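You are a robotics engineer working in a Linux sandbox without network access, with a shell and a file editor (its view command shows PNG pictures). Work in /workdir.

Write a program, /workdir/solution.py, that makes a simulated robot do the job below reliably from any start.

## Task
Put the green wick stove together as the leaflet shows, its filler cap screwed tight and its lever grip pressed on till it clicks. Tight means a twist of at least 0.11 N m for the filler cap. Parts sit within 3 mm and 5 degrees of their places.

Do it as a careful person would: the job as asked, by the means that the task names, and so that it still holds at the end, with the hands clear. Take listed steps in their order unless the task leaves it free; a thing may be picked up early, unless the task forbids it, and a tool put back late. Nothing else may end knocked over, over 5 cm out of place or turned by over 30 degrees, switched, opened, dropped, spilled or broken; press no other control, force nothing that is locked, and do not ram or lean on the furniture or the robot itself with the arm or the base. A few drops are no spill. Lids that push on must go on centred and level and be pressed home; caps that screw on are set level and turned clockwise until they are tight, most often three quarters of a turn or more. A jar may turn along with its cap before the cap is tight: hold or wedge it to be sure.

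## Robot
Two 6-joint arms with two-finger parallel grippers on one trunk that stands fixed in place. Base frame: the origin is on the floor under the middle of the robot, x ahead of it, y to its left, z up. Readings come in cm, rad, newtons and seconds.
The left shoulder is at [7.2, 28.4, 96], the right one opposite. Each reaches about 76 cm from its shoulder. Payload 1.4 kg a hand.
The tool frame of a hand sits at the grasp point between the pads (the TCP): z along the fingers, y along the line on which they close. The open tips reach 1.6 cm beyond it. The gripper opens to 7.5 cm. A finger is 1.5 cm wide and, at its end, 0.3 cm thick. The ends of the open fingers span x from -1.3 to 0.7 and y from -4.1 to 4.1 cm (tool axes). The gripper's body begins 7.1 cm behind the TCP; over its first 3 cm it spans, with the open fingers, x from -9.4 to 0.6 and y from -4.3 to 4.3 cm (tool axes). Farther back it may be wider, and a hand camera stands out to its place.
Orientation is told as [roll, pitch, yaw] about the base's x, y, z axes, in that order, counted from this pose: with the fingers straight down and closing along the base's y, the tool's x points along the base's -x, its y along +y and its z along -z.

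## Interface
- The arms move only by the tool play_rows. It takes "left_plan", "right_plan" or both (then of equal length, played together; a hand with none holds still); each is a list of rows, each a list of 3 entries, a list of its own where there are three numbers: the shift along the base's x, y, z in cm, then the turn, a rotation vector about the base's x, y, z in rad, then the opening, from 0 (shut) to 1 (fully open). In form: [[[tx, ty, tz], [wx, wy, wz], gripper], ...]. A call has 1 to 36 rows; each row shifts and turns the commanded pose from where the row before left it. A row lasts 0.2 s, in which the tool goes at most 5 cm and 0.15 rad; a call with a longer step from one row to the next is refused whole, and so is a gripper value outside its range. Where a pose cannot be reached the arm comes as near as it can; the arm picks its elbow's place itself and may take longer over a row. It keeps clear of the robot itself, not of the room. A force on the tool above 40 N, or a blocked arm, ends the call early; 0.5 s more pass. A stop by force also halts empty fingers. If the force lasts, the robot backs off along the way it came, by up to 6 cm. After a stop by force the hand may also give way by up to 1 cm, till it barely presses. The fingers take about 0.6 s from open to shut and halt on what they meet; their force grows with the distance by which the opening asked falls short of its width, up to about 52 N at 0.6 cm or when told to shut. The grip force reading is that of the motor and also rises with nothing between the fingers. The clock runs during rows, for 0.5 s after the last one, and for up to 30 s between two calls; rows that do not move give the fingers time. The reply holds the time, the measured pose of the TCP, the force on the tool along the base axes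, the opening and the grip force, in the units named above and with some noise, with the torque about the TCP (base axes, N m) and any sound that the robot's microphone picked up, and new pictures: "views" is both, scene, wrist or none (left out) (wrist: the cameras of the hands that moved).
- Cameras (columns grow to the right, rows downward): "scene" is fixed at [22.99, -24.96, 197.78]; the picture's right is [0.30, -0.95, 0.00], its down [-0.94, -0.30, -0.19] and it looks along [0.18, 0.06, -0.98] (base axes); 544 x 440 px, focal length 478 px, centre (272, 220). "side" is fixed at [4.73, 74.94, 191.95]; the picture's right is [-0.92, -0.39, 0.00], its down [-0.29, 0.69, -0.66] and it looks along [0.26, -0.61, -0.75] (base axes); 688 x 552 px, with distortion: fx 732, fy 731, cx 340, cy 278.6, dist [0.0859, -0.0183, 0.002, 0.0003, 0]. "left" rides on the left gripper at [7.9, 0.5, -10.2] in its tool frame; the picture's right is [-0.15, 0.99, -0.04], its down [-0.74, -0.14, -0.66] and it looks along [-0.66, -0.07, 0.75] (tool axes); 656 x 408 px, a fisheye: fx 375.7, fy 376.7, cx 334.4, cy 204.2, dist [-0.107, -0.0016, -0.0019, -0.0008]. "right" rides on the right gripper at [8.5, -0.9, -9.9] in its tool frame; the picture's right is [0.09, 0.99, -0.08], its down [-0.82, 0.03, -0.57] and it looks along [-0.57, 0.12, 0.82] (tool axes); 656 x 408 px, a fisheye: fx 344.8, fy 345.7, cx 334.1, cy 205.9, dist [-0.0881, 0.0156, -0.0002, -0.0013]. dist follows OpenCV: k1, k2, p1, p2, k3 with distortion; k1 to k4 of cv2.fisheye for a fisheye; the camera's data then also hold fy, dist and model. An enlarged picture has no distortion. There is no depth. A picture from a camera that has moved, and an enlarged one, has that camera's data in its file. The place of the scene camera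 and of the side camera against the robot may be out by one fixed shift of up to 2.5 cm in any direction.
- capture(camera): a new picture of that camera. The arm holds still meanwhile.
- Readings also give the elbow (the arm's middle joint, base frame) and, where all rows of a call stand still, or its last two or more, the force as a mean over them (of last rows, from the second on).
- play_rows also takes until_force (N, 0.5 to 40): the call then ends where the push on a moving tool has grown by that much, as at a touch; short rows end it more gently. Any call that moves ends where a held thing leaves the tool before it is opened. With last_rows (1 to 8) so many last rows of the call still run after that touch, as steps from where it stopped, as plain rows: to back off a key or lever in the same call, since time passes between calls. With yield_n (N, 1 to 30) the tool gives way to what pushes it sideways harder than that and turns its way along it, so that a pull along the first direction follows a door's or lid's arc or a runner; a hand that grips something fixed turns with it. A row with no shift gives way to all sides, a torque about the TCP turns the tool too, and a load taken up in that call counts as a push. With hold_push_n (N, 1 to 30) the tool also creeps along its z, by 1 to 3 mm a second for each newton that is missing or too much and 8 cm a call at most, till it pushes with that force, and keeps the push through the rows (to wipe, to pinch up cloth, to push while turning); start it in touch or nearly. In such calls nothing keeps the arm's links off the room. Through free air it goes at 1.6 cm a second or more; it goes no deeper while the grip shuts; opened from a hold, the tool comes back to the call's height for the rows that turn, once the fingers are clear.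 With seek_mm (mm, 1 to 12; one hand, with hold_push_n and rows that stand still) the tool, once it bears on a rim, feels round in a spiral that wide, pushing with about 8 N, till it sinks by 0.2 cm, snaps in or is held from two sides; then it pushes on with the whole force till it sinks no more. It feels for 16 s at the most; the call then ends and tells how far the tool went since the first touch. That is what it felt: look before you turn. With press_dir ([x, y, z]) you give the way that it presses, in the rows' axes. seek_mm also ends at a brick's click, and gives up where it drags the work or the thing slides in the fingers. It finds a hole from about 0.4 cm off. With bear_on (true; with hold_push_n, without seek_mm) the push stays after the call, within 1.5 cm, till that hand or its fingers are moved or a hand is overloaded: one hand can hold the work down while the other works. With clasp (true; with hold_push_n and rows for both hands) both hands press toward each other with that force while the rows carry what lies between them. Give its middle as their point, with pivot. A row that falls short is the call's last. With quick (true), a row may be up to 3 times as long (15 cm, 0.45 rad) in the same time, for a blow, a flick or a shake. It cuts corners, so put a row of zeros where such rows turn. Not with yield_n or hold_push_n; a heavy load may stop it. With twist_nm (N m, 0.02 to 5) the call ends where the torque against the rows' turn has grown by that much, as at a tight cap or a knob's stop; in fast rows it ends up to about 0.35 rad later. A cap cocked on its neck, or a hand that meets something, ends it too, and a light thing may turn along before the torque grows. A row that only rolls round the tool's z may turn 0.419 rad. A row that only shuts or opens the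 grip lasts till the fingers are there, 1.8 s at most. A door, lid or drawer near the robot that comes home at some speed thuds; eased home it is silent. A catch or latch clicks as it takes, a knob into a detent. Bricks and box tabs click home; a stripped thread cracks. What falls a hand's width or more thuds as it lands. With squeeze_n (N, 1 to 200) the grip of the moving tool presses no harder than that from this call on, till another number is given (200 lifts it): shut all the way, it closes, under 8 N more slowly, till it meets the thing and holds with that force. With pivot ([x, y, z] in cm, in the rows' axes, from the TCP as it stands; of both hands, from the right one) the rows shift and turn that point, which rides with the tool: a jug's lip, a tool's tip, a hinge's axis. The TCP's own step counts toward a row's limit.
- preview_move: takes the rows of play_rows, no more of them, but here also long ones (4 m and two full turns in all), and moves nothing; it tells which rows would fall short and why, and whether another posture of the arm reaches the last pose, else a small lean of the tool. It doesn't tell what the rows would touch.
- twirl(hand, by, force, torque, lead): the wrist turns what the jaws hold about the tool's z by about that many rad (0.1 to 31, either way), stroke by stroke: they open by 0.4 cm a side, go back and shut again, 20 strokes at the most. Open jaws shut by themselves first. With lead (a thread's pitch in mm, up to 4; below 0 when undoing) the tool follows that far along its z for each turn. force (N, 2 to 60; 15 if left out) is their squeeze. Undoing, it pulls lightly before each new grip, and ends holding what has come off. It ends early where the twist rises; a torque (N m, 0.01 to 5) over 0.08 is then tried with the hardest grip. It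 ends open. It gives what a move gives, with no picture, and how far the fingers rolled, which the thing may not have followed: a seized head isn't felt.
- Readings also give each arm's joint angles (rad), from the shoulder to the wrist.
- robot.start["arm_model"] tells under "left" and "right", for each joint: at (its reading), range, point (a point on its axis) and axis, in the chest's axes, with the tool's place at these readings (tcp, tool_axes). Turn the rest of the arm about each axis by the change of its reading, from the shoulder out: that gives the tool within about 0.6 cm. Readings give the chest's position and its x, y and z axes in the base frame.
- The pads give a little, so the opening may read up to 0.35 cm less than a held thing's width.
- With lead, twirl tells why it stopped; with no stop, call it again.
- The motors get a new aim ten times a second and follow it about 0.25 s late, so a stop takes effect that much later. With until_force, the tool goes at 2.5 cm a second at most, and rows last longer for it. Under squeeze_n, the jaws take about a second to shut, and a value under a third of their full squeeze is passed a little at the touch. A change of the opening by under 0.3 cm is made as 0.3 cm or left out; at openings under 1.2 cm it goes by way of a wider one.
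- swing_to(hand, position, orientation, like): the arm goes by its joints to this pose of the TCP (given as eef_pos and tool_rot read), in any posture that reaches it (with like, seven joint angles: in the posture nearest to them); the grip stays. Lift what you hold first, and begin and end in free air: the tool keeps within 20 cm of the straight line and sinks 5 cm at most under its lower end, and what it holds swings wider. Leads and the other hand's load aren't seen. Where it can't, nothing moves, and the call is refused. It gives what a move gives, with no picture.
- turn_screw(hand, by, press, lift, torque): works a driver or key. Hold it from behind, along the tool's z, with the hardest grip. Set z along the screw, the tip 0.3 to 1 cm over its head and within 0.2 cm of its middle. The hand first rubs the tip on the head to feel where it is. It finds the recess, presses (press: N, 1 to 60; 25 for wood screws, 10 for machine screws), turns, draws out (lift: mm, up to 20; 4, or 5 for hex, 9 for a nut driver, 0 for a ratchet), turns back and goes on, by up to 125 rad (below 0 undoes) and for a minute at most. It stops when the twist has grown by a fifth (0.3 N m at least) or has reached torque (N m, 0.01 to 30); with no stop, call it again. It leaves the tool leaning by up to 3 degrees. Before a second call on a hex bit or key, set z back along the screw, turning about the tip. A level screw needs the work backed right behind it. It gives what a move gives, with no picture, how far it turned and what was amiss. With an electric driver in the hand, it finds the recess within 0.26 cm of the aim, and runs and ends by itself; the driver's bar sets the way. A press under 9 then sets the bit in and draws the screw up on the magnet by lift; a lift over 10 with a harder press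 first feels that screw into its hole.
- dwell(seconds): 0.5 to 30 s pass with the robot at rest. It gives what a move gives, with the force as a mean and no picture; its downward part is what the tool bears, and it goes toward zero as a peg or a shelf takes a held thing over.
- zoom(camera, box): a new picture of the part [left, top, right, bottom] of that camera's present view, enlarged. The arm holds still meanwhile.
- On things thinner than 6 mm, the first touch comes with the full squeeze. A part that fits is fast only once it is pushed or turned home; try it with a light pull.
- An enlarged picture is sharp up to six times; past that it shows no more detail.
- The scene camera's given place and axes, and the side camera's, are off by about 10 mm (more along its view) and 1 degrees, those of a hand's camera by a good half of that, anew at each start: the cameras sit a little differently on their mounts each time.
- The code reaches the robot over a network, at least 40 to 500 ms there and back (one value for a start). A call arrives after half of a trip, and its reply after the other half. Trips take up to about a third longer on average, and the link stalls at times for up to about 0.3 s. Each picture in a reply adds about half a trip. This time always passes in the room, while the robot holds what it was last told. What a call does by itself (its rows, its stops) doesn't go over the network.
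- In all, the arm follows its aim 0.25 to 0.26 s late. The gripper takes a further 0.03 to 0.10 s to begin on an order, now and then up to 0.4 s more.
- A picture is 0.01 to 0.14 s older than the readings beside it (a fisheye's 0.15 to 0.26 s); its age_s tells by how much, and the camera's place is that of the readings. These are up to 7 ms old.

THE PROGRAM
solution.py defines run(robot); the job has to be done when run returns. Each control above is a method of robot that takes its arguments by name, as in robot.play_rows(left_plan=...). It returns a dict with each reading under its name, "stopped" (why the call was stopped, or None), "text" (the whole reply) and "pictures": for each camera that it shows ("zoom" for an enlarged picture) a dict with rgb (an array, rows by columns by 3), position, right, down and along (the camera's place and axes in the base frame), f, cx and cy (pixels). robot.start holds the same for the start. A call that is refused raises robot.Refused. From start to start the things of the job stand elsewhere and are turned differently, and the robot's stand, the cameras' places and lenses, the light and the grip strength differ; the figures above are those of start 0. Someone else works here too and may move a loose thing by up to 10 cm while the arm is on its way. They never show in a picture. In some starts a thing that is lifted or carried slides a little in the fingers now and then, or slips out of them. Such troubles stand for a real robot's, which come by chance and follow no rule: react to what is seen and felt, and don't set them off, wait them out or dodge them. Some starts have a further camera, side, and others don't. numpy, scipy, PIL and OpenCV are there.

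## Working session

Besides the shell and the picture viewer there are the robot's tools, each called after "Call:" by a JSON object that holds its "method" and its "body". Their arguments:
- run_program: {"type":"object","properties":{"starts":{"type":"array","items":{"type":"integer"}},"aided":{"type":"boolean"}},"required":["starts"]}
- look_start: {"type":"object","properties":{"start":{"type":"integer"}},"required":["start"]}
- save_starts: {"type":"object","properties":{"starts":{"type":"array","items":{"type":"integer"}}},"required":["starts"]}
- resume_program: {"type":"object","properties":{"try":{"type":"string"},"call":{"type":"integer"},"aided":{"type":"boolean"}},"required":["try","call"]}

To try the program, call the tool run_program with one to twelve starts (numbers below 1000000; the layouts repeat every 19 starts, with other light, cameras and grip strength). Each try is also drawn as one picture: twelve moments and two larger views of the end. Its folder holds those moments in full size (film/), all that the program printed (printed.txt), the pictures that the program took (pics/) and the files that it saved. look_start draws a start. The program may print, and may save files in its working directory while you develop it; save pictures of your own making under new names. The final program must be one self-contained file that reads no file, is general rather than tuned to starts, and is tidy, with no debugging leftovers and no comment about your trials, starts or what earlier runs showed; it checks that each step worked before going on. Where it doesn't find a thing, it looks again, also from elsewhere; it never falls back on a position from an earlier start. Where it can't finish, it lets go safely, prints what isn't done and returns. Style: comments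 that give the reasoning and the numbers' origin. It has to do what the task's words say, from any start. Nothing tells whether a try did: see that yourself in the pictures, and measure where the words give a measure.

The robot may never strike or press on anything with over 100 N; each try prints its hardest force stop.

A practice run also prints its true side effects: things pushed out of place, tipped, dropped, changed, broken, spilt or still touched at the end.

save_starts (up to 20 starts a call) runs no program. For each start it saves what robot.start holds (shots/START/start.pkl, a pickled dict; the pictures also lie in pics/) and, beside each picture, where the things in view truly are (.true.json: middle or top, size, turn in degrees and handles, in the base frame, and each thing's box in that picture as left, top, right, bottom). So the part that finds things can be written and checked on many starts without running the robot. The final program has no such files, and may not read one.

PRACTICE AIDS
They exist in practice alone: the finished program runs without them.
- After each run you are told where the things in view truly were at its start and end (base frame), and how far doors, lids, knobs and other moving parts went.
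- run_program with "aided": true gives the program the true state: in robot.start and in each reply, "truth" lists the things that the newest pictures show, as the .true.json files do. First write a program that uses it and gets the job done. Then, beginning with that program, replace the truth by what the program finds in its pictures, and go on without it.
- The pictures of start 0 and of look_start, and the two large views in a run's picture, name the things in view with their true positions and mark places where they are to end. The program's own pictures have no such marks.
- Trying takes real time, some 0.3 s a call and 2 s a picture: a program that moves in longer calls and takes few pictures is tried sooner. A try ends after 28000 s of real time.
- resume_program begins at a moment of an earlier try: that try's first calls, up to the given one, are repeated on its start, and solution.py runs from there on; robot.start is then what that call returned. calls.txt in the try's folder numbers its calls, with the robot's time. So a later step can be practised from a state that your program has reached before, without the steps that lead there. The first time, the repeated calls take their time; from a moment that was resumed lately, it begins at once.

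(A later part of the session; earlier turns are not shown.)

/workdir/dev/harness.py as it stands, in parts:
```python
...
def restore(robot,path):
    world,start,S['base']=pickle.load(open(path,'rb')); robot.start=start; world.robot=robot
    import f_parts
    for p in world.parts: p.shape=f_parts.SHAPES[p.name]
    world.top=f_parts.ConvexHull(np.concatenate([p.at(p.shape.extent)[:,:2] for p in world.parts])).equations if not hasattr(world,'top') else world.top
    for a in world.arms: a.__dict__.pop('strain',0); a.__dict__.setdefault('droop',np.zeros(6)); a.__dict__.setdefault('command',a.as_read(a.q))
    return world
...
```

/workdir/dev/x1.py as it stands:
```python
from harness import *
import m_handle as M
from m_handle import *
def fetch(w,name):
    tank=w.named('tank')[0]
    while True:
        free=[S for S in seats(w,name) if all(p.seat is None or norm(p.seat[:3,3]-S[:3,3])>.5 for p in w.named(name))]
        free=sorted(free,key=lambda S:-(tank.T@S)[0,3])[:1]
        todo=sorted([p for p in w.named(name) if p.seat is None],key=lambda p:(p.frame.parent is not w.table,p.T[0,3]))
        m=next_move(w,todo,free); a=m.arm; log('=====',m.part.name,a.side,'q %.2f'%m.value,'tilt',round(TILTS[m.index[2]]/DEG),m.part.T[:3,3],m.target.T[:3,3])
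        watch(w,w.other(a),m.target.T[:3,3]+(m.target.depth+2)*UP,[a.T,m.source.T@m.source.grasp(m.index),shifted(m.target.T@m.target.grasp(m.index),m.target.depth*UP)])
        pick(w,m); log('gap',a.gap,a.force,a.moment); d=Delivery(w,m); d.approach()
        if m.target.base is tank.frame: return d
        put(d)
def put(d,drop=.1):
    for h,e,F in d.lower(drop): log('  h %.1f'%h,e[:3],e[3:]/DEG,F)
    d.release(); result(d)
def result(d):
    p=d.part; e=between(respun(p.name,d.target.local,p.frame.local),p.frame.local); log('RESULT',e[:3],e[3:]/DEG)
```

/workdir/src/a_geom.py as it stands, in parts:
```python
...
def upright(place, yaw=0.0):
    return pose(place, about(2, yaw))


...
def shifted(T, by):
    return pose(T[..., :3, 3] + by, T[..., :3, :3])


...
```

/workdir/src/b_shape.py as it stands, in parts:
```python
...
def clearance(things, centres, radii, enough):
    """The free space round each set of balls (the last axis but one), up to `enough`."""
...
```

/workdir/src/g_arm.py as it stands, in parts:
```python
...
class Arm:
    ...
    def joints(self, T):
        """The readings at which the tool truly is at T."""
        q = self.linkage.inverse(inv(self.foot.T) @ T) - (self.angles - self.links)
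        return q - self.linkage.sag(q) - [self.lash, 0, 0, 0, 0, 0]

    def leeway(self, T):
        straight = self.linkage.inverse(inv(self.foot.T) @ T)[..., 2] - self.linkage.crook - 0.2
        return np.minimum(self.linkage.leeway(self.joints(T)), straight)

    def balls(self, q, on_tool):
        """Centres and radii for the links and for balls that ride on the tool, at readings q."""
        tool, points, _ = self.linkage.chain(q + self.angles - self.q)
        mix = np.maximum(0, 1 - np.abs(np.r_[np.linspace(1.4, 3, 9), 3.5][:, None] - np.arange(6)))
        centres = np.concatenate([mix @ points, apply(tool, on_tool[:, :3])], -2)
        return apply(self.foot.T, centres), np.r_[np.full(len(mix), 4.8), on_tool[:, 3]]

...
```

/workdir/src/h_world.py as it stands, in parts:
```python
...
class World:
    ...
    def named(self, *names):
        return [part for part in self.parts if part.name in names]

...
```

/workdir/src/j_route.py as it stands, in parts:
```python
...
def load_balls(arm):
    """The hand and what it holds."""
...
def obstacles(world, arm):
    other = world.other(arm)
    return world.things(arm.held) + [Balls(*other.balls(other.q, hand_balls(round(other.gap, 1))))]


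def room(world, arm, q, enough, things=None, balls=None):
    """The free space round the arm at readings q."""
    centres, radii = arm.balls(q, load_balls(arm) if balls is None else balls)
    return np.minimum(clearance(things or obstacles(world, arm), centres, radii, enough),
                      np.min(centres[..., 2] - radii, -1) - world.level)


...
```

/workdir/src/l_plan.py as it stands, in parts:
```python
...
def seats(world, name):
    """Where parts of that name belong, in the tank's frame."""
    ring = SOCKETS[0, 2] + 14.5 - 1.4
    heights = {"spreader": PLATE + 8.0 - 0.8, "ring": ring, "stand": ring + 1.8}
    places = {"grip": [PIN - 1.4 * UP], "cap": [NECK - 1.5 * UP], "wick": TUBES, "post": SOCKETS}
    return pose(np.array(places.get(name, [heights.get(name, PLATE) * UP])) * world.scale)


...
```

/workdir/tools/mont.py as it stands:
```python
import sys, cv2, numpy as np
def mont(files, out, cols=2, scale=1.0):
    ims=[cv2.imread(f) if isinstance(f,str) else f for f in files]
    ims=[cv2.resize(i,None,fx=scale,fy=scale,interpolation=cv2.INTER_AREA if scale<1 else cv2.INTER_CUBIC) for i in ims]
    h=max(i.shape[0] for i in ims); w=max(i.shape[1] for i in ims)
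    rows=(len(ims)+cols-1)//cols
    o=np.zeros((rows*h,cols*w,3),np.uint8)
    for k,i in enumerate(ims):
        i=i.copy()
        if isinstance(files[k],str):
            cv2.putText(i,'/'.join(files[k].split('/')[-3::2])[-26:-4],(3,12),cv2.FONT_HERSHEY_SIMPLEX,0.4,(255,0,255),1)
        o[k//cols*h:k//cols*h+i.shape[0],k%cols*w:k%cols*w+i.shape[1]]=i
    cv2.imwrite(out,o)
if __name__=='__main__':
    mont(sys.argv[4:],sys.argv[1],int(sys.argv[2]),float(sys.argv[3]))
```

```bash
cd /workdir; d=runs/$(ls runs | tail -1); grep -vE "see.*(True|None) *(sup.*sw -?[0-9.]+ )?$|settle" $d/log.txt | cut -c1-150
```

```text
0 ===== post left q 1.11 tilt 52 [35.81 27.93 74.33] [62.43 10.22 79.18]
4  see#4 right post False sup 0.41 n39 sh0.26 step [-0.    0.01 -0.02] [-0.01  0.03  0.  ] sw -0.000 
10 gap 1.07 [-0.7  0.6 -1.4] [-0.03 -0.02 -0.01]
20   h 2.4 [-0.06  0.07 -0.03] [ 0.15  0.02 -0.41] [-3.8  1.1 -0.8]
21   h 1.2 [0.01 0.   0.11] [ 0.11  0.07 -0.33] [ 0.4 -0.4 -0.6]
22   h 0.1 [ 0.05 -0.02 -0.14] [ 0.07 -0.1   0.38] [0.1 0.9 3.4]
29 RESULT [-0.02 -0.01 -0.02] [0.02 0.02 0.  ]
29 ===== post left q 1.14 tilt 38 [36.73 32.34 74.32] [49.03  0.97 79.17]
41 gap 1.07 [-0.1  0.1 -1.5] [-0.02 -0.02  0.03]
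55   h 2.4 [ 0.06 -0.1   0.11] [-0.08 -0.15 -0.13] [-0.1 -0.1 -0.8]
56   h 1.2 [-0.01 -0.01  0.1 ] [ 0.   -0.06  0.01] [ 0.9 -0.6 -0.1]
57   h 0.1 [-0.03 -0.04  0.02] [ 0.05  0.18 -0.04] [-0.9  0.5 -0.3]
62 RESULT [-0.02  0.02 -0.  ] [0.04 0.05 0.  ]
62 ===== post left q 1.16 tilt 22 [37.62 36.73 74.32] [47.71 17.21 79.17]
71 gap 1.07 [ 0.5 -1.1 -1.4] [ 0.02 -0.05 -0.02]
84   h 2.4 [ 0.12 -0.04  0.21] [-0.07 -0.22  0.37] [-0.9  0.  -0.3]
85   h 1.2 [-0.01  0.    0.28] [-0.01 -0.06  0.27] [-0.2  0.5 -0.6]
86   h 0.1 [ 0.05  0.   -0.04] [-0.04 -0.28 -0.02] [ 1.3 -0.2  0.7]
91 RESULT [ 0.02  0.01 -0.01] [0.03 0.09 0.  ]
91 CHECKPOINT posts sim 358.7 real 236
91 ===== ring right q 1.03 tilt 45 [ 63.85 -34.54  73.7 ] [53.07  9.5  92.12]
104 gap 4.55 [ 1.4 -1.  -3.3] [-0.09 -0.06  0.02]
120 CHECKPOINT ring sim 401.8 real 278
121   h 0.8 [-0.11 -0.19 -0.62] [-0.36  0.79 -0.24] [ 1.4  0.5 -2.4]
122   h 0.1 [ 0.   -0.03 -0.03] [-0.   0.  -0.1] [ 1.1  0.5 -1.4]
127 RESULT [ 0.02 -0.   -0.08] [0.01 0.11 0.27]
127 ===== stand left q 0.76 tilt 30 [56.74 37.76 73.72] [53.06  9.5  93.94]
137 gap 0.96 [-0.2  0.5 -2. ] [ 0.1   0.01 -0.02]
137 Traceback (most recent call last):
  File "solution.py", line 7, in run
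    save(w,'posts'); d=fetch(w,'ring'); w.d=d; save(w,'ring'); put(d); put(fetch(w,'stand'))
                                                                           ~~~~~^^^^^^^^^^^
  File "/workdir/dev/x1.py", line 12, in fetch
    pick(w,m); log('gap',a.gap,a.force,a.moment); d=Delivery(w,m); d.approach()
                                                                   ~~~~~~~~~~^^
  File "/workdir/src/m_handle.py", line 88, in approach
    travel(self.world, self.arm, self.tool(depth + 2.5))
    ~~~~~~^^^^^^^^^^^^^^^^^^^^^^^^^^^^^^^^^^^^^^^^^^^^^^
  File "/workdir/src/j_route.py", line 70, in travel
    arm.follow(route(world, arm, arm.joints(T), berth), 3.0 if arm.held else 4.0)
               ~~~~~^^^^^^^^^^^^^^^^^^^^^^^^^^^^^^^^^^
  File "/workdir/src/j_route.py", line 65, in route
    return route(world, arm, goal, berth / 2)
  File "/workdir/src/j_route.py", line 66, in route
    raise Trouble(f"the {arm.side} arm has no free way")
g_arm.Trouble: the left arm has no free way

137 CHECKPOINT end sim 425.4 real 316
```

```bash
cd /workdir && d=runs/021_start43; grep -E "see#.* (ring|stand)" $d/log.txt | cut -c1-140;  cat > dev/t1.py <<'E'
from x1 import *
class R: pass
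w=restore(R(),'runs/021_start43/ck_end.pkl'); a=w.arms[0]; p=a.held; tank=w.named('tank')[0]
print('start',room(w,a,a.q[None],5))
for k in range(4):
    T=shifted(tank.T@seats(w,'stand')[0]@upright([0,0,0],k*np.pi/2),3.6*UP)@inv(p.frame.local); q=a.joints(T); c,r=a.balls(q[None],load_balls(a))
    print(k,a.leeway(T),q,[(getattr(t,'name','arm'),clearance([t],c,r,4).round(1)[0]) for t in obstacles(w,a) if clearance([t],c,r,4)<4])
print(a.q)
E
python dev/t1.py; python tools/mont.py tmp/a.png 3 0.75 $(grep -E "see#.* ring" $d/log.txt | sed -E 's/.*see#([0-9]+).*/\1/' | tail -6 | awk -v d=$d '{printf "%s/s%04d.jpg ",d,$1}')
```

```text
94  see#73 right ring True sup 0.81 n436 sh0.67 step [-0.02 -0.31 -0.09] [-0.28 -0.01 -0.12] sw 0.013 
95  see#74 left ring True sup 0.68 n265 sh0.38 step [0.01 0.01 0.02] [-0.05  0.06  0.15] sw 0.009 
96  see#75 scene ring True sup 0.88 n406 sh0.62 step [0. 0. 0.] [ 0.    0.   -0.01] sw -0.008 
106  see#77 right ring True sup 0.88 n296 sh0.47 step [ 0.21  0.06 -0.31] [-1.62 -1.24 -1.69] sw -0.048 
107  see#79 left ring True sup 0.79 n397 sh0.58 step [-0.02 -0.02 -0.02] [-0.02  0.08  0.05] sw -0.041 
108  see#81 scene ring True sup 0.87 n339 sh0.52 step [-0.02 -0.02  0.  ] [ 0.01 -0.3   0.14] sw 0.007 
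110  see#83 right ring True sup 0.87 n293 sh0.47 step [0.06 0.   0.  ] [ 0.04 -0.05 -0.93] sw -0.040 
111  see#85 left ring True sup 0.82 n401 sh0.59 step [ 0.02 -0.   -0.05] [-0.11  0.03  0.19] sw -0.045 
112  see#87 scene ring True sup 0.86 n337 sh0.54 step [-0.02  0.03  0.01] [ 0.04 -0.27  0.1 ] sw 0.007 
125  see#89 right ring True sup 0.86 n407 sh0.63 step [-0.13  0.12 -0.18] [-0.21  0.18  0.37] sw -0.038 
126  see#91 left ring True sup 0.71 n464 sh0.68 step [ 0.08 -0.01  0.09] [ 0.15 -0.14 -0.05] sw 0.005 
127  see#93 scene ring True sup 0.91 n337 sh0.54 step [ 0.01 -0.08 -0.01] [-0.02 -0.02  0.  ] sw 0.005 
130  see#94 left stand True sup 0.93 n423 sh0.62 step [-0.06  0.09 -0.04] [0.08 0.07 0.09] sw -0.016 
131  see#95 right stand True sup 0.93 n270 sh0.34 step [-0.07  0.09  0.01] [-0.01  0.04  0.13] sw -0.005 
132  see#96 scene stand True sup 0.99 n447 sh0.59 step [ 0.    0.01 -0.01] [-0.01  0.02 -0.01] sw -0.002 
start [0.18]
0 -0.6170821496092309 [-0.57  1.07  0.24  2.15 -0.42 -2.25] [('ring', np.float64(0.9)), ('post', np.float64(3.0)), ('post', np.float64(2.4)), ('arm', np.float64(1.2))]
1 -0.6441733584820313 [-0.48  1.16  0.24  2.18  0.26  2.69] [('ring', np.float64(-0.2)), ('post', np.float64(0.3))]
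2 -0.20304419444624006 [-0.27  1.1   0.24  1.58  0.48  1.21] [('ring', np.float64(0.1)), ('post', np.float64(2.3)), ('post', np.float64(0.7))]
3 0.5796505152913081 [-0.31  0.54  1.13  0.96 -0.2  -0.31] [('ring', np.float64(2.6))]
[ 0.3   0.86  1.55  0.25 -0.02  0.06]
```

View /workdir/tmp/a.png

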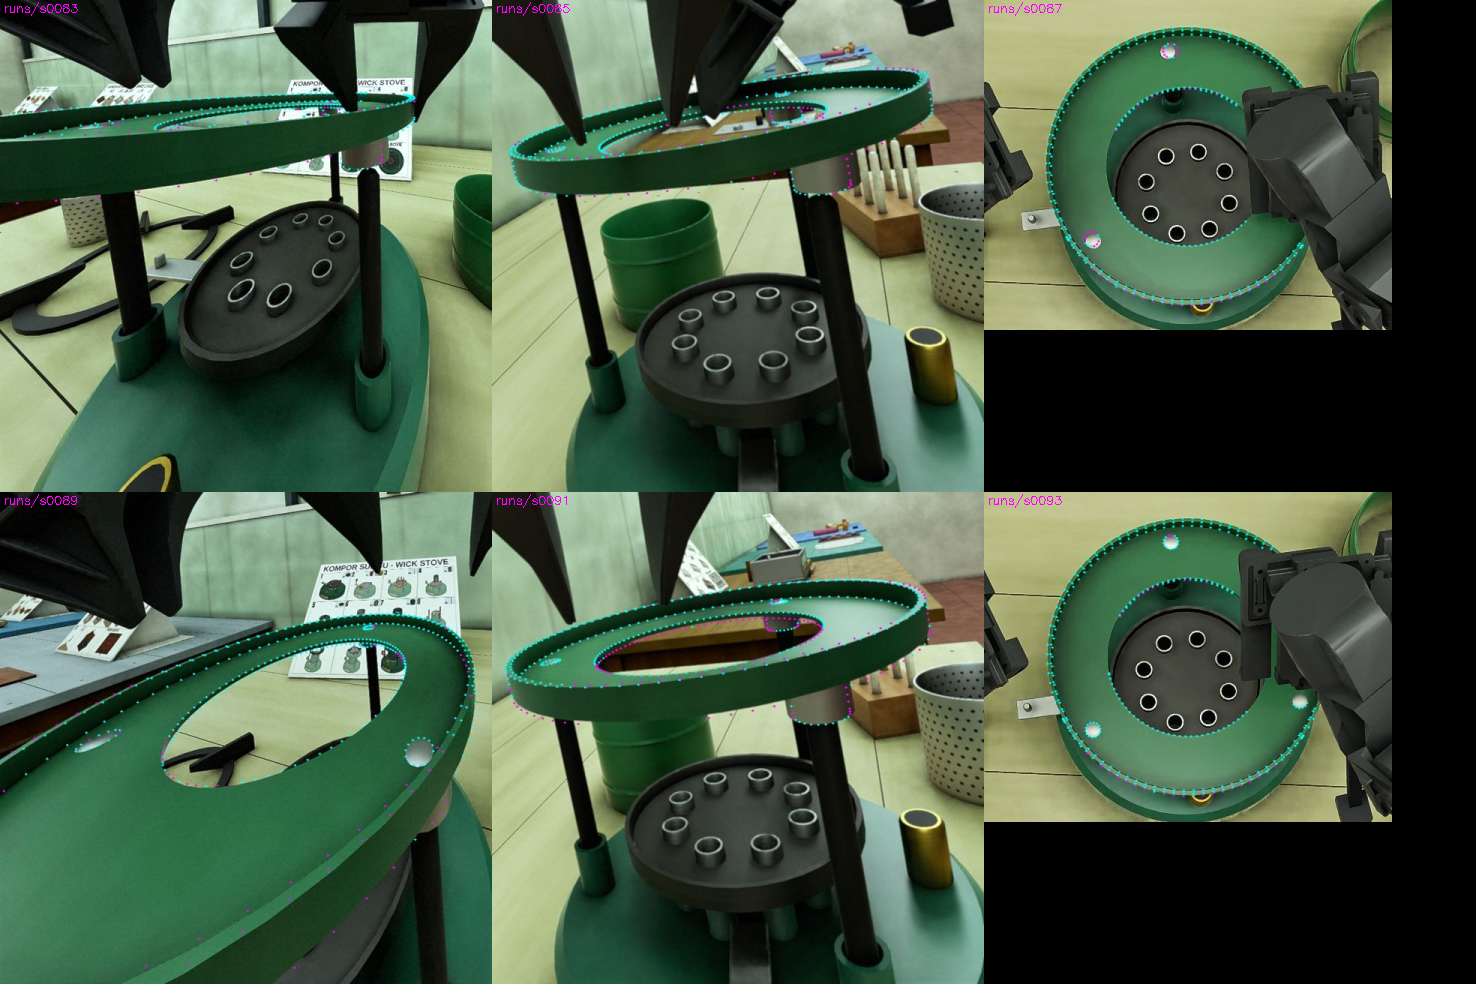

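```bash
cd /workdir && wc -l src/*.py dev/*.py tools/*.py && cat solution.py
```

```text
  107 src/a_geom.py
  234 src/b_shape.py
   79 src/c_belief.py
  173 src/d_view.py
   90 src/e_kin.py
   80 src/f_parts.py
  172 src/g_arm.py
  168 src/h_world.py
  133 src/i_hunt.py
  132 src/j_route.py
  136 src/k_survey.py
  194 src/l_plan.py
  108 src/m_handle.py
   22 dev/fake.py
   57 dev/harness.py
    8 dev/t1.py
   14 dev/t_hunt.py
   19 dev/t_plan.py
    7 dev/t_rack.py
   17 dev/t_reach.py
   19 dev/x1.py
    5 tools/ed.py
   15 tools/mont.py
 1989 total
import sys; sys.path.insert(0,'/workdir/dev')
from x1 import *
def run(robot):
    patch(M); w=restore(Spy(robot),'/workdir/runs/012_start43/ck_survey.pkl')
    try:
        for n in ['post']*3: put(fetch(w,n),.1)
        save(w,'posts'); d=fetch(w,'ring'); w.d=d; save(w,'ring'); put(d); put(fetch(w,'stand'))
    except Exception: log(traceback.format_exc())
    save(w,'end')
```

```bash
cd /workdir && cat src/a_geom.py src/b_shape.py src/c_belief.py
```

```text
import functools
import itertools

import cv2
import numpy as np
from scipy.sparse.csgraph import dijkstra
from scipy.spatial import ConvexHull
from scipy.spatial.distance import cdist
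from scipy.spatial.transform import Rotation

# ---------------------------------------------------------------------------
# Poses: 4 x 4 matrices, lengths in cm
# ---------------------------------------------------------------------------

UP = np.array([0.0, 0.0, 1.0])
DEG = np.pi / 180


def unit(v):
    v = np.asarray(v, float)
    return v / (np.linalg.norm(v, axis=-1, keepdims=True) + 1e-12)


def norm(v):
    return np.linalg.norm(v, axis=-1)


def wrap(angle, period=2 * np.pi):
    return (angle + period / 2) % period - period / 2


def rot(vector):
    return Rotation.from_rotvec(vector).as_matrix()


def rotvec(matrix):
    return Rotation.from_matrix(matrix[..., :3, :3]).as_rotvec()


def pose(place=(0, 0, 0), axes=np.eye(3)):
    place, axes = np.asarray(place, float), np.asarray(axes, float)
    T = np.zeros(np.broadcast_shapes(place.shape[:-1], axes.shape[:-2]) + (4, 4))
    T[..., :3, :3], T[..., :3, 3], T[..., 3, 3] = axes, place, 1
    return T


def upright(place, yaw=0.0):
    return pose(place, about(2, yaw))


def yaw_of(T):
    return np.arctan2(T[1, 0] - T[0, 1], T[0, 0] + T[1, 1])


def inv(T):
    back = np.swapaxes(T[..., :3, :3], -1, -2)
    return pose(-(back @ T[..., :3, 3:])[..., 0], back)


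def apply(T, points):
    points = np.asarray(points, float)
    shift = T[..., :3, 3] if points.ndim == 1 else T[..., None, :3, 3]
    return points @ np.swapaxes(T[..., :3, :3], -1, -2) + shift


def shifted(T, by):
    return pose(T[..., :3, 3] + by, T[..., :3, :3])


def nudge(T, step):
    """T shifted by step[:3] and turned about its own origin by step[3:] (outer axes)."""
    return pose(T[..., :3, 3] + step[..., :3], rot(step[..., 3:]) @ T[..., :3, :3])


def between(A, B):
    """The step that nudges A onto B."""
    turn = B[..., :3, :3] @ np.swapaxes(A[..., :3, :3], -1, -2)
    return np.concatenate([B[..., :3, 3] - A[..., :3, 3], rotvec(turn)], -1)


def swing(a, b):
    """The shortest rotation that takes direction a to direction b."""
    a, b = unit(a), unit(b)
    axis = np.cross(a, b)
    return rot(unit(axis) * np.arctan2(norm(axis), a @ b))


def polar(radius, angle, z=0.0):
    return np.stack(np.broadcast_arrays(radius * np.cos(angle), radius * np.sin(angle), z), -1)


def circle(radius, count, z=0.0, first=0.0):
    return polar(radius, first + np.arange(count) * 2 * np.pi / count, z)


def bearing(vector):
    return np.arctan2(vector[..., 1], vector[..., 0])


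def about(axis, angle):
    """Rotation matrices about one of the coordinate axes (0, 1, 2)."""
    i, j = (axis + 1) % 3, (axis + 2) % 3
    R = np.zeros(np.shape(angle) + (3, 3))
    R[..., axis, axis] = 1
    R[..., i, i] = R[..., j, j] = np.cos(angle)
    R[..., j, i], R[..., i, j] = np.sin(angle), -np.sin(angle)
    return R
from a_geom import *

# ---------------------------------------------------------------------------
# Shapes: turned profiles and convex blocks, with their edges as a camera sees them
# ---------------------------------------------------------------------------

# Typical colours of upward faces. They only tell which way an edge's contrast should go.
WOOD, OAK, GREEN, PALE_GREEN = (205, 195, 150), (190, 140, 78), (54, 112, 72), (80, 140, 100)
IRON, BLACK, STEEL, TIN = (92, 87, 76), (36, 36, 33), (190, 186, 180), (165, 153, 112)
BRASS, RED, COTTON, PAPER = (200, 160, 35), (215, 55, 40), (255, 250, 225), (240, 235, 215)


def shade(colour, upward):
    """The room is lit from above, so walls and undersides look darker than tops."""
    return np.multiply.outer(0.62 + 0.38 * np.asarray(upward), colour)


def tone(rgb):
    """Logarithmic brightness: differences in it don't depend on exposure or colour cast."""
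    return np.log(np.asarray(rgb, np.float32) + np.float32(25))


def lathe(profile, colour, at=(0, 0), colours=None, blind=()):
    """A body turned about a vertical axis through `at`. The (radius, height) profile runs
    outward along the bottom and up the outside. `colours` overrides single bands of it, and
    the corners listed in `blind` give no usable edge."""
    return dict(profile=np.array(profile, float), colour=colour, at=np.array(at[:2], float),
                colours=colours or {}, blind=blind)


def block(corners, colour, edges=True):
    """A convex body."""
    corners = np.array(corners, float)
    hull = ConvexHull(corners)
    planes = hull.equations[np.unique(hull.equations.round(4), axis=0, return_index=True)[1]]
    lines = []
    for i, neighbours in enumerate(hull.neighbors if edges else []):
        for j in neighbours[neighbours > i]:
            a, b = hull.equations[i, :3], hull.equations[j, :3]
            if a @ b < 0.9995:
                ends = np.intersect1d(hull.simplices[i], hull.simplices[j])
                lines.append((corners[ends[0]], corners[ends[1]], unit(a + b)))
    return dict(corners=corners, planes=planes, lines=lines, colour=colour)


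def box(xs, ys, zs, colour, edges=True):
    return block(list(itertools.product(xs, ys, zs)), colour, edges)


class Shape:
    def __init__(self, *bodies):
        self.bodies = bodies
        self.blocks = [b for b in bodies if "planes" in b]
        self.lines = [line for b in self.blocks for line in b["lines"]]
        bands, tints, rings, extent = [], [], [], [b["corners"] for b in self.blocks]
        for body in (b for b in bodies if "profile" in b):
            profile, at = body["profile"], body["at"]
            normals = unit(np.diff(profile, axis=0)[:, ::-1] * [1, -1])
            for i, normal in enumerate(normals):
                bands.append(np.r_[at, profile[i], profile[i + 1]])
                tint = shade(body["colours"].get(i, body["colour"]), normal[1])
                tints.append(tint * (0.55 if normal[0] < -0.5 else 1))
            for i, corner in enumerate(profile):
                if corner[0] > 0 and i not in body["blind"]:
                    rings.append(np.r_[at, corner, unit(normals[max(i - 1, 0):i + 1].sum(0))])
                extent.append(circle(corner[0], 8, corner[1]) + [*at, 0])
        self.bands = np.array(bands).reshape(-1, 6)
        self.tints = np.array(tints).reshape(-1, 3)
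        self.rings = np.array(rings).reshape(-1, 6)
        self.extent = np.concatenate(extent)
        self.middle = (self.extent.min(0) + self.extent.max(0)) / 2
        self.radius = norm(self.extent - self.middle).max()

    def edges(self, eye, gap):
        """Points about `gap` apart on all creases and outlines: place, tangent, way out."""
        found = []
        for x, y, r, z, out_r, out_z in self.rings:
            count = int(np.clip(2 * np.pi * r / gap, 14, 90))
            angle = np.arange(count) * 2 * np.pi / count
            found.append((polar(r, angle, z) + [x, y, 0], polar(1, angle + np.pi / 2),
                          polar(out_r, angle, out_z)))
        lines = list(self.lines)
        for x, y, r0, z0, r1, z1 in self.bands[self.bands[:, 5] > self.bands[:, 3] + 0.1]:
            out_r, out_z = unit([z1 - z0, r0 - r1])
            away = np.hypot(eye[0] - x, eye[1] - y) + 1e-9
            cosine = (r0 * out_r + (z0 - eye[2]) * out_z) / (out_r * away)
            for side in (-1, 1) if abs(cosine) < 1 else ():
                angle = np.arctan2(eye[1] - y, eye[0] - x) + side * np.arccos(cosine)
                c, s = np.cos(angle), np.sin(angle)
                lines.append(np.array([[x + r0 * c, y + r0 * s, z0], [x + r1 * c, y + r1 * s, z1],
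                                       [out_r * c, out_r * s, out_z]]))
        for a, b, out in lines:
            count = int(np.clip(norm(b - a) / gap, 2, 40))
            part = (np.arange(count)[:, None] + 0.5) / count
            found.append((a + part * (b - a), unit(b - a) + 0 * part, out + 0 * part))
        return [np.concatenate(column) for column in zip(*found)]

    def cast(self, eye, rays):
        """For each ray from the eye: the multiple of it at which it hits, and the colour there."""
        depth, tint = np.full(len(rays), np.inf), np.zeros((len(rays), 3))
        near = np.flatnonzero(norm(np.cross(unit(rays), self.middle - eye)) < self.radius * 1.09)
        if not len(near):
            return depth, tint
        rays = rays[near]
        hits, tints = [], []
        with np.errstate(all="ignore"):
            if len(self.bands):
                x, y, r0, z0, r1, z1 = self.bands.T
                dx, dy, dz = (rays[:, i, None] + 1e-7 for i in range(3))
                # With u running from 0 to 1 across a band, the ray is at t0 + u * t1.
                t0, t1 = (z0 - eye[2]) / dz, (z1 - z0) / dz
                px, py = eye[0] - x + t0 * dx, eye[1] - y + t0 * dy
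                a = t1 * t1 * (dx * dx + dy * dy) - (r1 - r0) ** 2
                b = t1 * (px * dx + py * dy) - r0 * (r1 - r0)
                root = np.sqrt(b * b - a * (px * px + py * py - r0 * r0))
                best = np.full(a.shape, np.inf)
                for u in ((-b - root) / a, (-b + root) / a):
                    t = t0 + u * t1
                    best = np.where((u >= 0) & (u <= 1) & (t > 0) & (t < best), t, best)
                hits.append(best.min(1))
                tints.append(self.tints[best.argmin(1)])
            for body in self.blocks:
                normals = body["planes"][:, :3]
                slope = rays @ normals.T
                t = -(normals @ eye + body["planes"][:, 3]) / slope
                entry = np.where(slope < 0, t, -np.inf)
                first, last = entry.max(1), np.where(slope >= 0, t, np.inf).min(1)
                hits.append(np.where((first < last) & (first > 0), first, np.inf))
                tints.append(shade(body["colour"], normals[entry.argmax(1), 2]))
        winner = np.argmin(hits, 0), np.arange(len(near))
        depth[near], tint[near] = np.array(hits)[winner], np.array(tints)[winner]
        return depth, tint

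    def distance(self, points):
        """How far points are from the surface (below zero only inside a block)."""
        x, y, r0, z0, r1, z1 = self.bands.T
        r = np.hypot(points[:, 0, None] - x, points[:, 1, None] - y) - r0
        z, dr, dz = points[:, 2, None] - z0, r1 - r0, z1 - z0
        u = np.clip((r * dr + z * dz) / (dr * dr + dz * dz), 0, 1)
        nearest = np.sqrt(np.min((r - u * dr) ** 2 + (z - u * dz) ** 2, 1, initial=np.inf))
        for planes in (body["planes"] for body in self.blocks):
            nearest = np.minimum(nearest, np.max(points @ planes[:, :3].T + planes[:, 3], 1))
        return nearest

    def skin(self, gap):
        """Points about `gap` apart on the turned surfaces and along the blocks' edges."""
        def spaced(a, b):
            return np.linspace(a, b, int(norm(np.subtract(b, a)) / gap) + 2)

        circles = {(x, y, *place) for x, y, r0, z0, r1, z1 in self.bands
                   for place in spaced((r0, z0), (r1, z1))}
        return np.concatenate([circle(r, int(2 * np.pi * r / gap) + 3, z) + [x, y, 0]
                               for x, y, r, z in sorted(circles)]
                              + [spaced(a, b) for a, b, _ in self.lines])


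class Thing:
    """A shape at a pose and a scale."""

    def __init__(self, name, shape, T, scale=1.0):
        self.name, self.shape, self.T, self.scale = name, shape, T, scale

    def at(self, points):
        return apply(self.T, np.asarray(points, float) * self.scale)

    def own(self, points):
        return apply(inv(self.T), points) / self.scale

    @property
    def middle(self):
        return self.at(self.shape.middle)

    @property
    def radius(self):
        return self.shape.radius * self.scale

    def placed(self, T):
        return Thing(self.name, self.shape, T, self.scale)

    def nudged(self, step):
        """Shifted by step[:3], turned by step[3:6] and scaled up by step[6]."""
        return Thing(self.name, self.shape, nudge(self.T, step[:6]), self.scale + step[6])

    def cast(self, eye, rays):
        return self.shape.cast(self.own(eye), rays @ self.T[:3, :3] / self.scale)

    def distance(self, points):
        return self.shape.distance(self.own(points)) * self.scale

    def bounds(self):
        corners, bulge = self.at(self.shape.extent), 0.08 * self.radius
        return corners.min(0) - bulge, corners.max(0) + bulge


class Balls:
    """A rough stand-in for the robot's own links, which hide things and are in the way."""

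    def __init__(self, centres, radii):
        self.centres, self.radii = centres, radii

    def cast(self, eye, rays):
        along = unit(rays) @ (self.centres - eye).T
        inside = self.radii ** 2 + along ** 2 - norm(self.centres - eye) ** 2
        entry = along - np.sqrt(np.abs(inside))
        depth = np.where((inside > 0) & (entry > 0), entry, np.inf).min(1) / norm(rays)
        return depth, np.tile(np.array(IRON, float), (len(rays), 1))

    def distance(self, points):
        return np.min(cdist(points, self.centres) - self.radii, 1)

    def bounds(self):
        return self.centres.min(0) - self.radii.max(), self.centres.max(0) + self.radii.max()


def cast(things, eye, rays):
    """The nearest hit among several things; a ray that misses them all sees the table."""
    depth, tint = np.full(len(rays), np.inf), np.tile(np.array(WOOD, float), (len(rays), 1))
    for thing in things:
        hit, colour = thing.cast(eye, rays)
        nearer = hit < depth
        depth[nearer], tint[nearer] = hit[nearer], colour[nearer]
    return depth, tint


def clearance(things, centres, radii, enough):
    """The free space round each set of balls (the last axis but one), up to `enough`."""
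    flat = centres.reshape(-1, 3)
    radii = np.broadcast_to(radii, centres.shape[:-1]).ravel()
    free = np.full(len(flat), float(enough))
    for thing in things:
        low, high = thing.bounds()
        near = np.flatnonzero(np.maximum(low - flat, flat - high).max(1) - radii < enough)
        free[near] = np.minimum(free[near], thing.distance(flat[near]) - radii[near])
    return free.reshape(centres.shape[:-1]).min(-1)
from b_shape import *

# ---------------------------------------------------------------------------
# What is known, and how well: one Kalman filter over all poses and calibrations
# ---------------------------------------------------------------------------


class Belief:
    """A Gaussian over unknowns that come in slots of six numbers."""

    SLOTS = 42  # 24 things, 2 fixed cameras, 4 for each arm, the table, the scale and spares

    def __init__(self):
        self.x = np.zeros(6 * self.SLOTS)
        self.P = np.zeros((len(self.x), len(self.x)))
        self.used = 0

    def take(self, doubt):
        slot = slice(self.used, self.used + 6)
        self.used += 6
        self.P[slot, slot] = doubt
        return slot

    def fade(self, slot, keep, doubt):
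        """Keep that share of what is known of a slot, and fill up with fresh doubt."""
        self.x[slot] *= keep
        self.P[slot] *= keep
        self.P[:, slot] *= keep
        self.P[slot, slot] += (1 - keep ** 2) * doubt


def spread(cm, rad, centre=(0, 0, 0)):
    """The covariance of a pose that may be shifted by `cm` and turned by `rad` (one number, or
    one for each axis) about a centre that is given from its origin."""
    lever = np.eye(6)
    lever[:3, 3:] = np.cross(centre, np.eye(3)).T
    root = lever * np.r_[np.broadcast_to(cm, 3), np.broadcast_to(rad, 3)]
    return root @ root.T


def turning(axes, centre):
    """Twists (motion of the world's origin, rotation) of turns about axes through a centre."""
    return np.concatenate([np.cross(centre, axes), axes], -1).T


class Frame:
    """A pose on a parent frame: a first guess, nudged by one slot of the belief."""

    def __init__(self, belief, parent, guess, doubt):
        self.belief, self.parent, self.guess = belief, parent, guess
        self.slot = belief.take(doubt)

    @property
    def local(self):
        return nudge(self.guess, self.belief.x[self.slot])

    @property
    def T(self):
        return self.local if self.parent is None else self.parent.T @ self.local

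    def twists(self):
        """How the pose moves with each number of the belief."""
        if self.parent is None:
            J, outer = np.zeros((6, len(self.belief.x))), np.eye(4)
        else:
            J, outer = self.parent.twists(), self.parent.T
        J[:3, self.slot][:, :3] = outer[:3, :3]
        J[:, self.slot][:, 3:] = turning(outer[:3, :3].T, (outer @ self.local)[:3, 3])
        return J

    def put(self, parent, T, doubt):
        """Start afresh from the pose T in the room, as a child of another frame."""
        self.parent, self.guess = parent, inv(parent.T) @ T
        self.belief.fade(self.slot, 0, doubt)

    def loosen(self, doubt):
        self.guess = self.local
        self.belief.x[self.slot] = 0
        self.belief.P[self.slot, self.slot] += doubt
```

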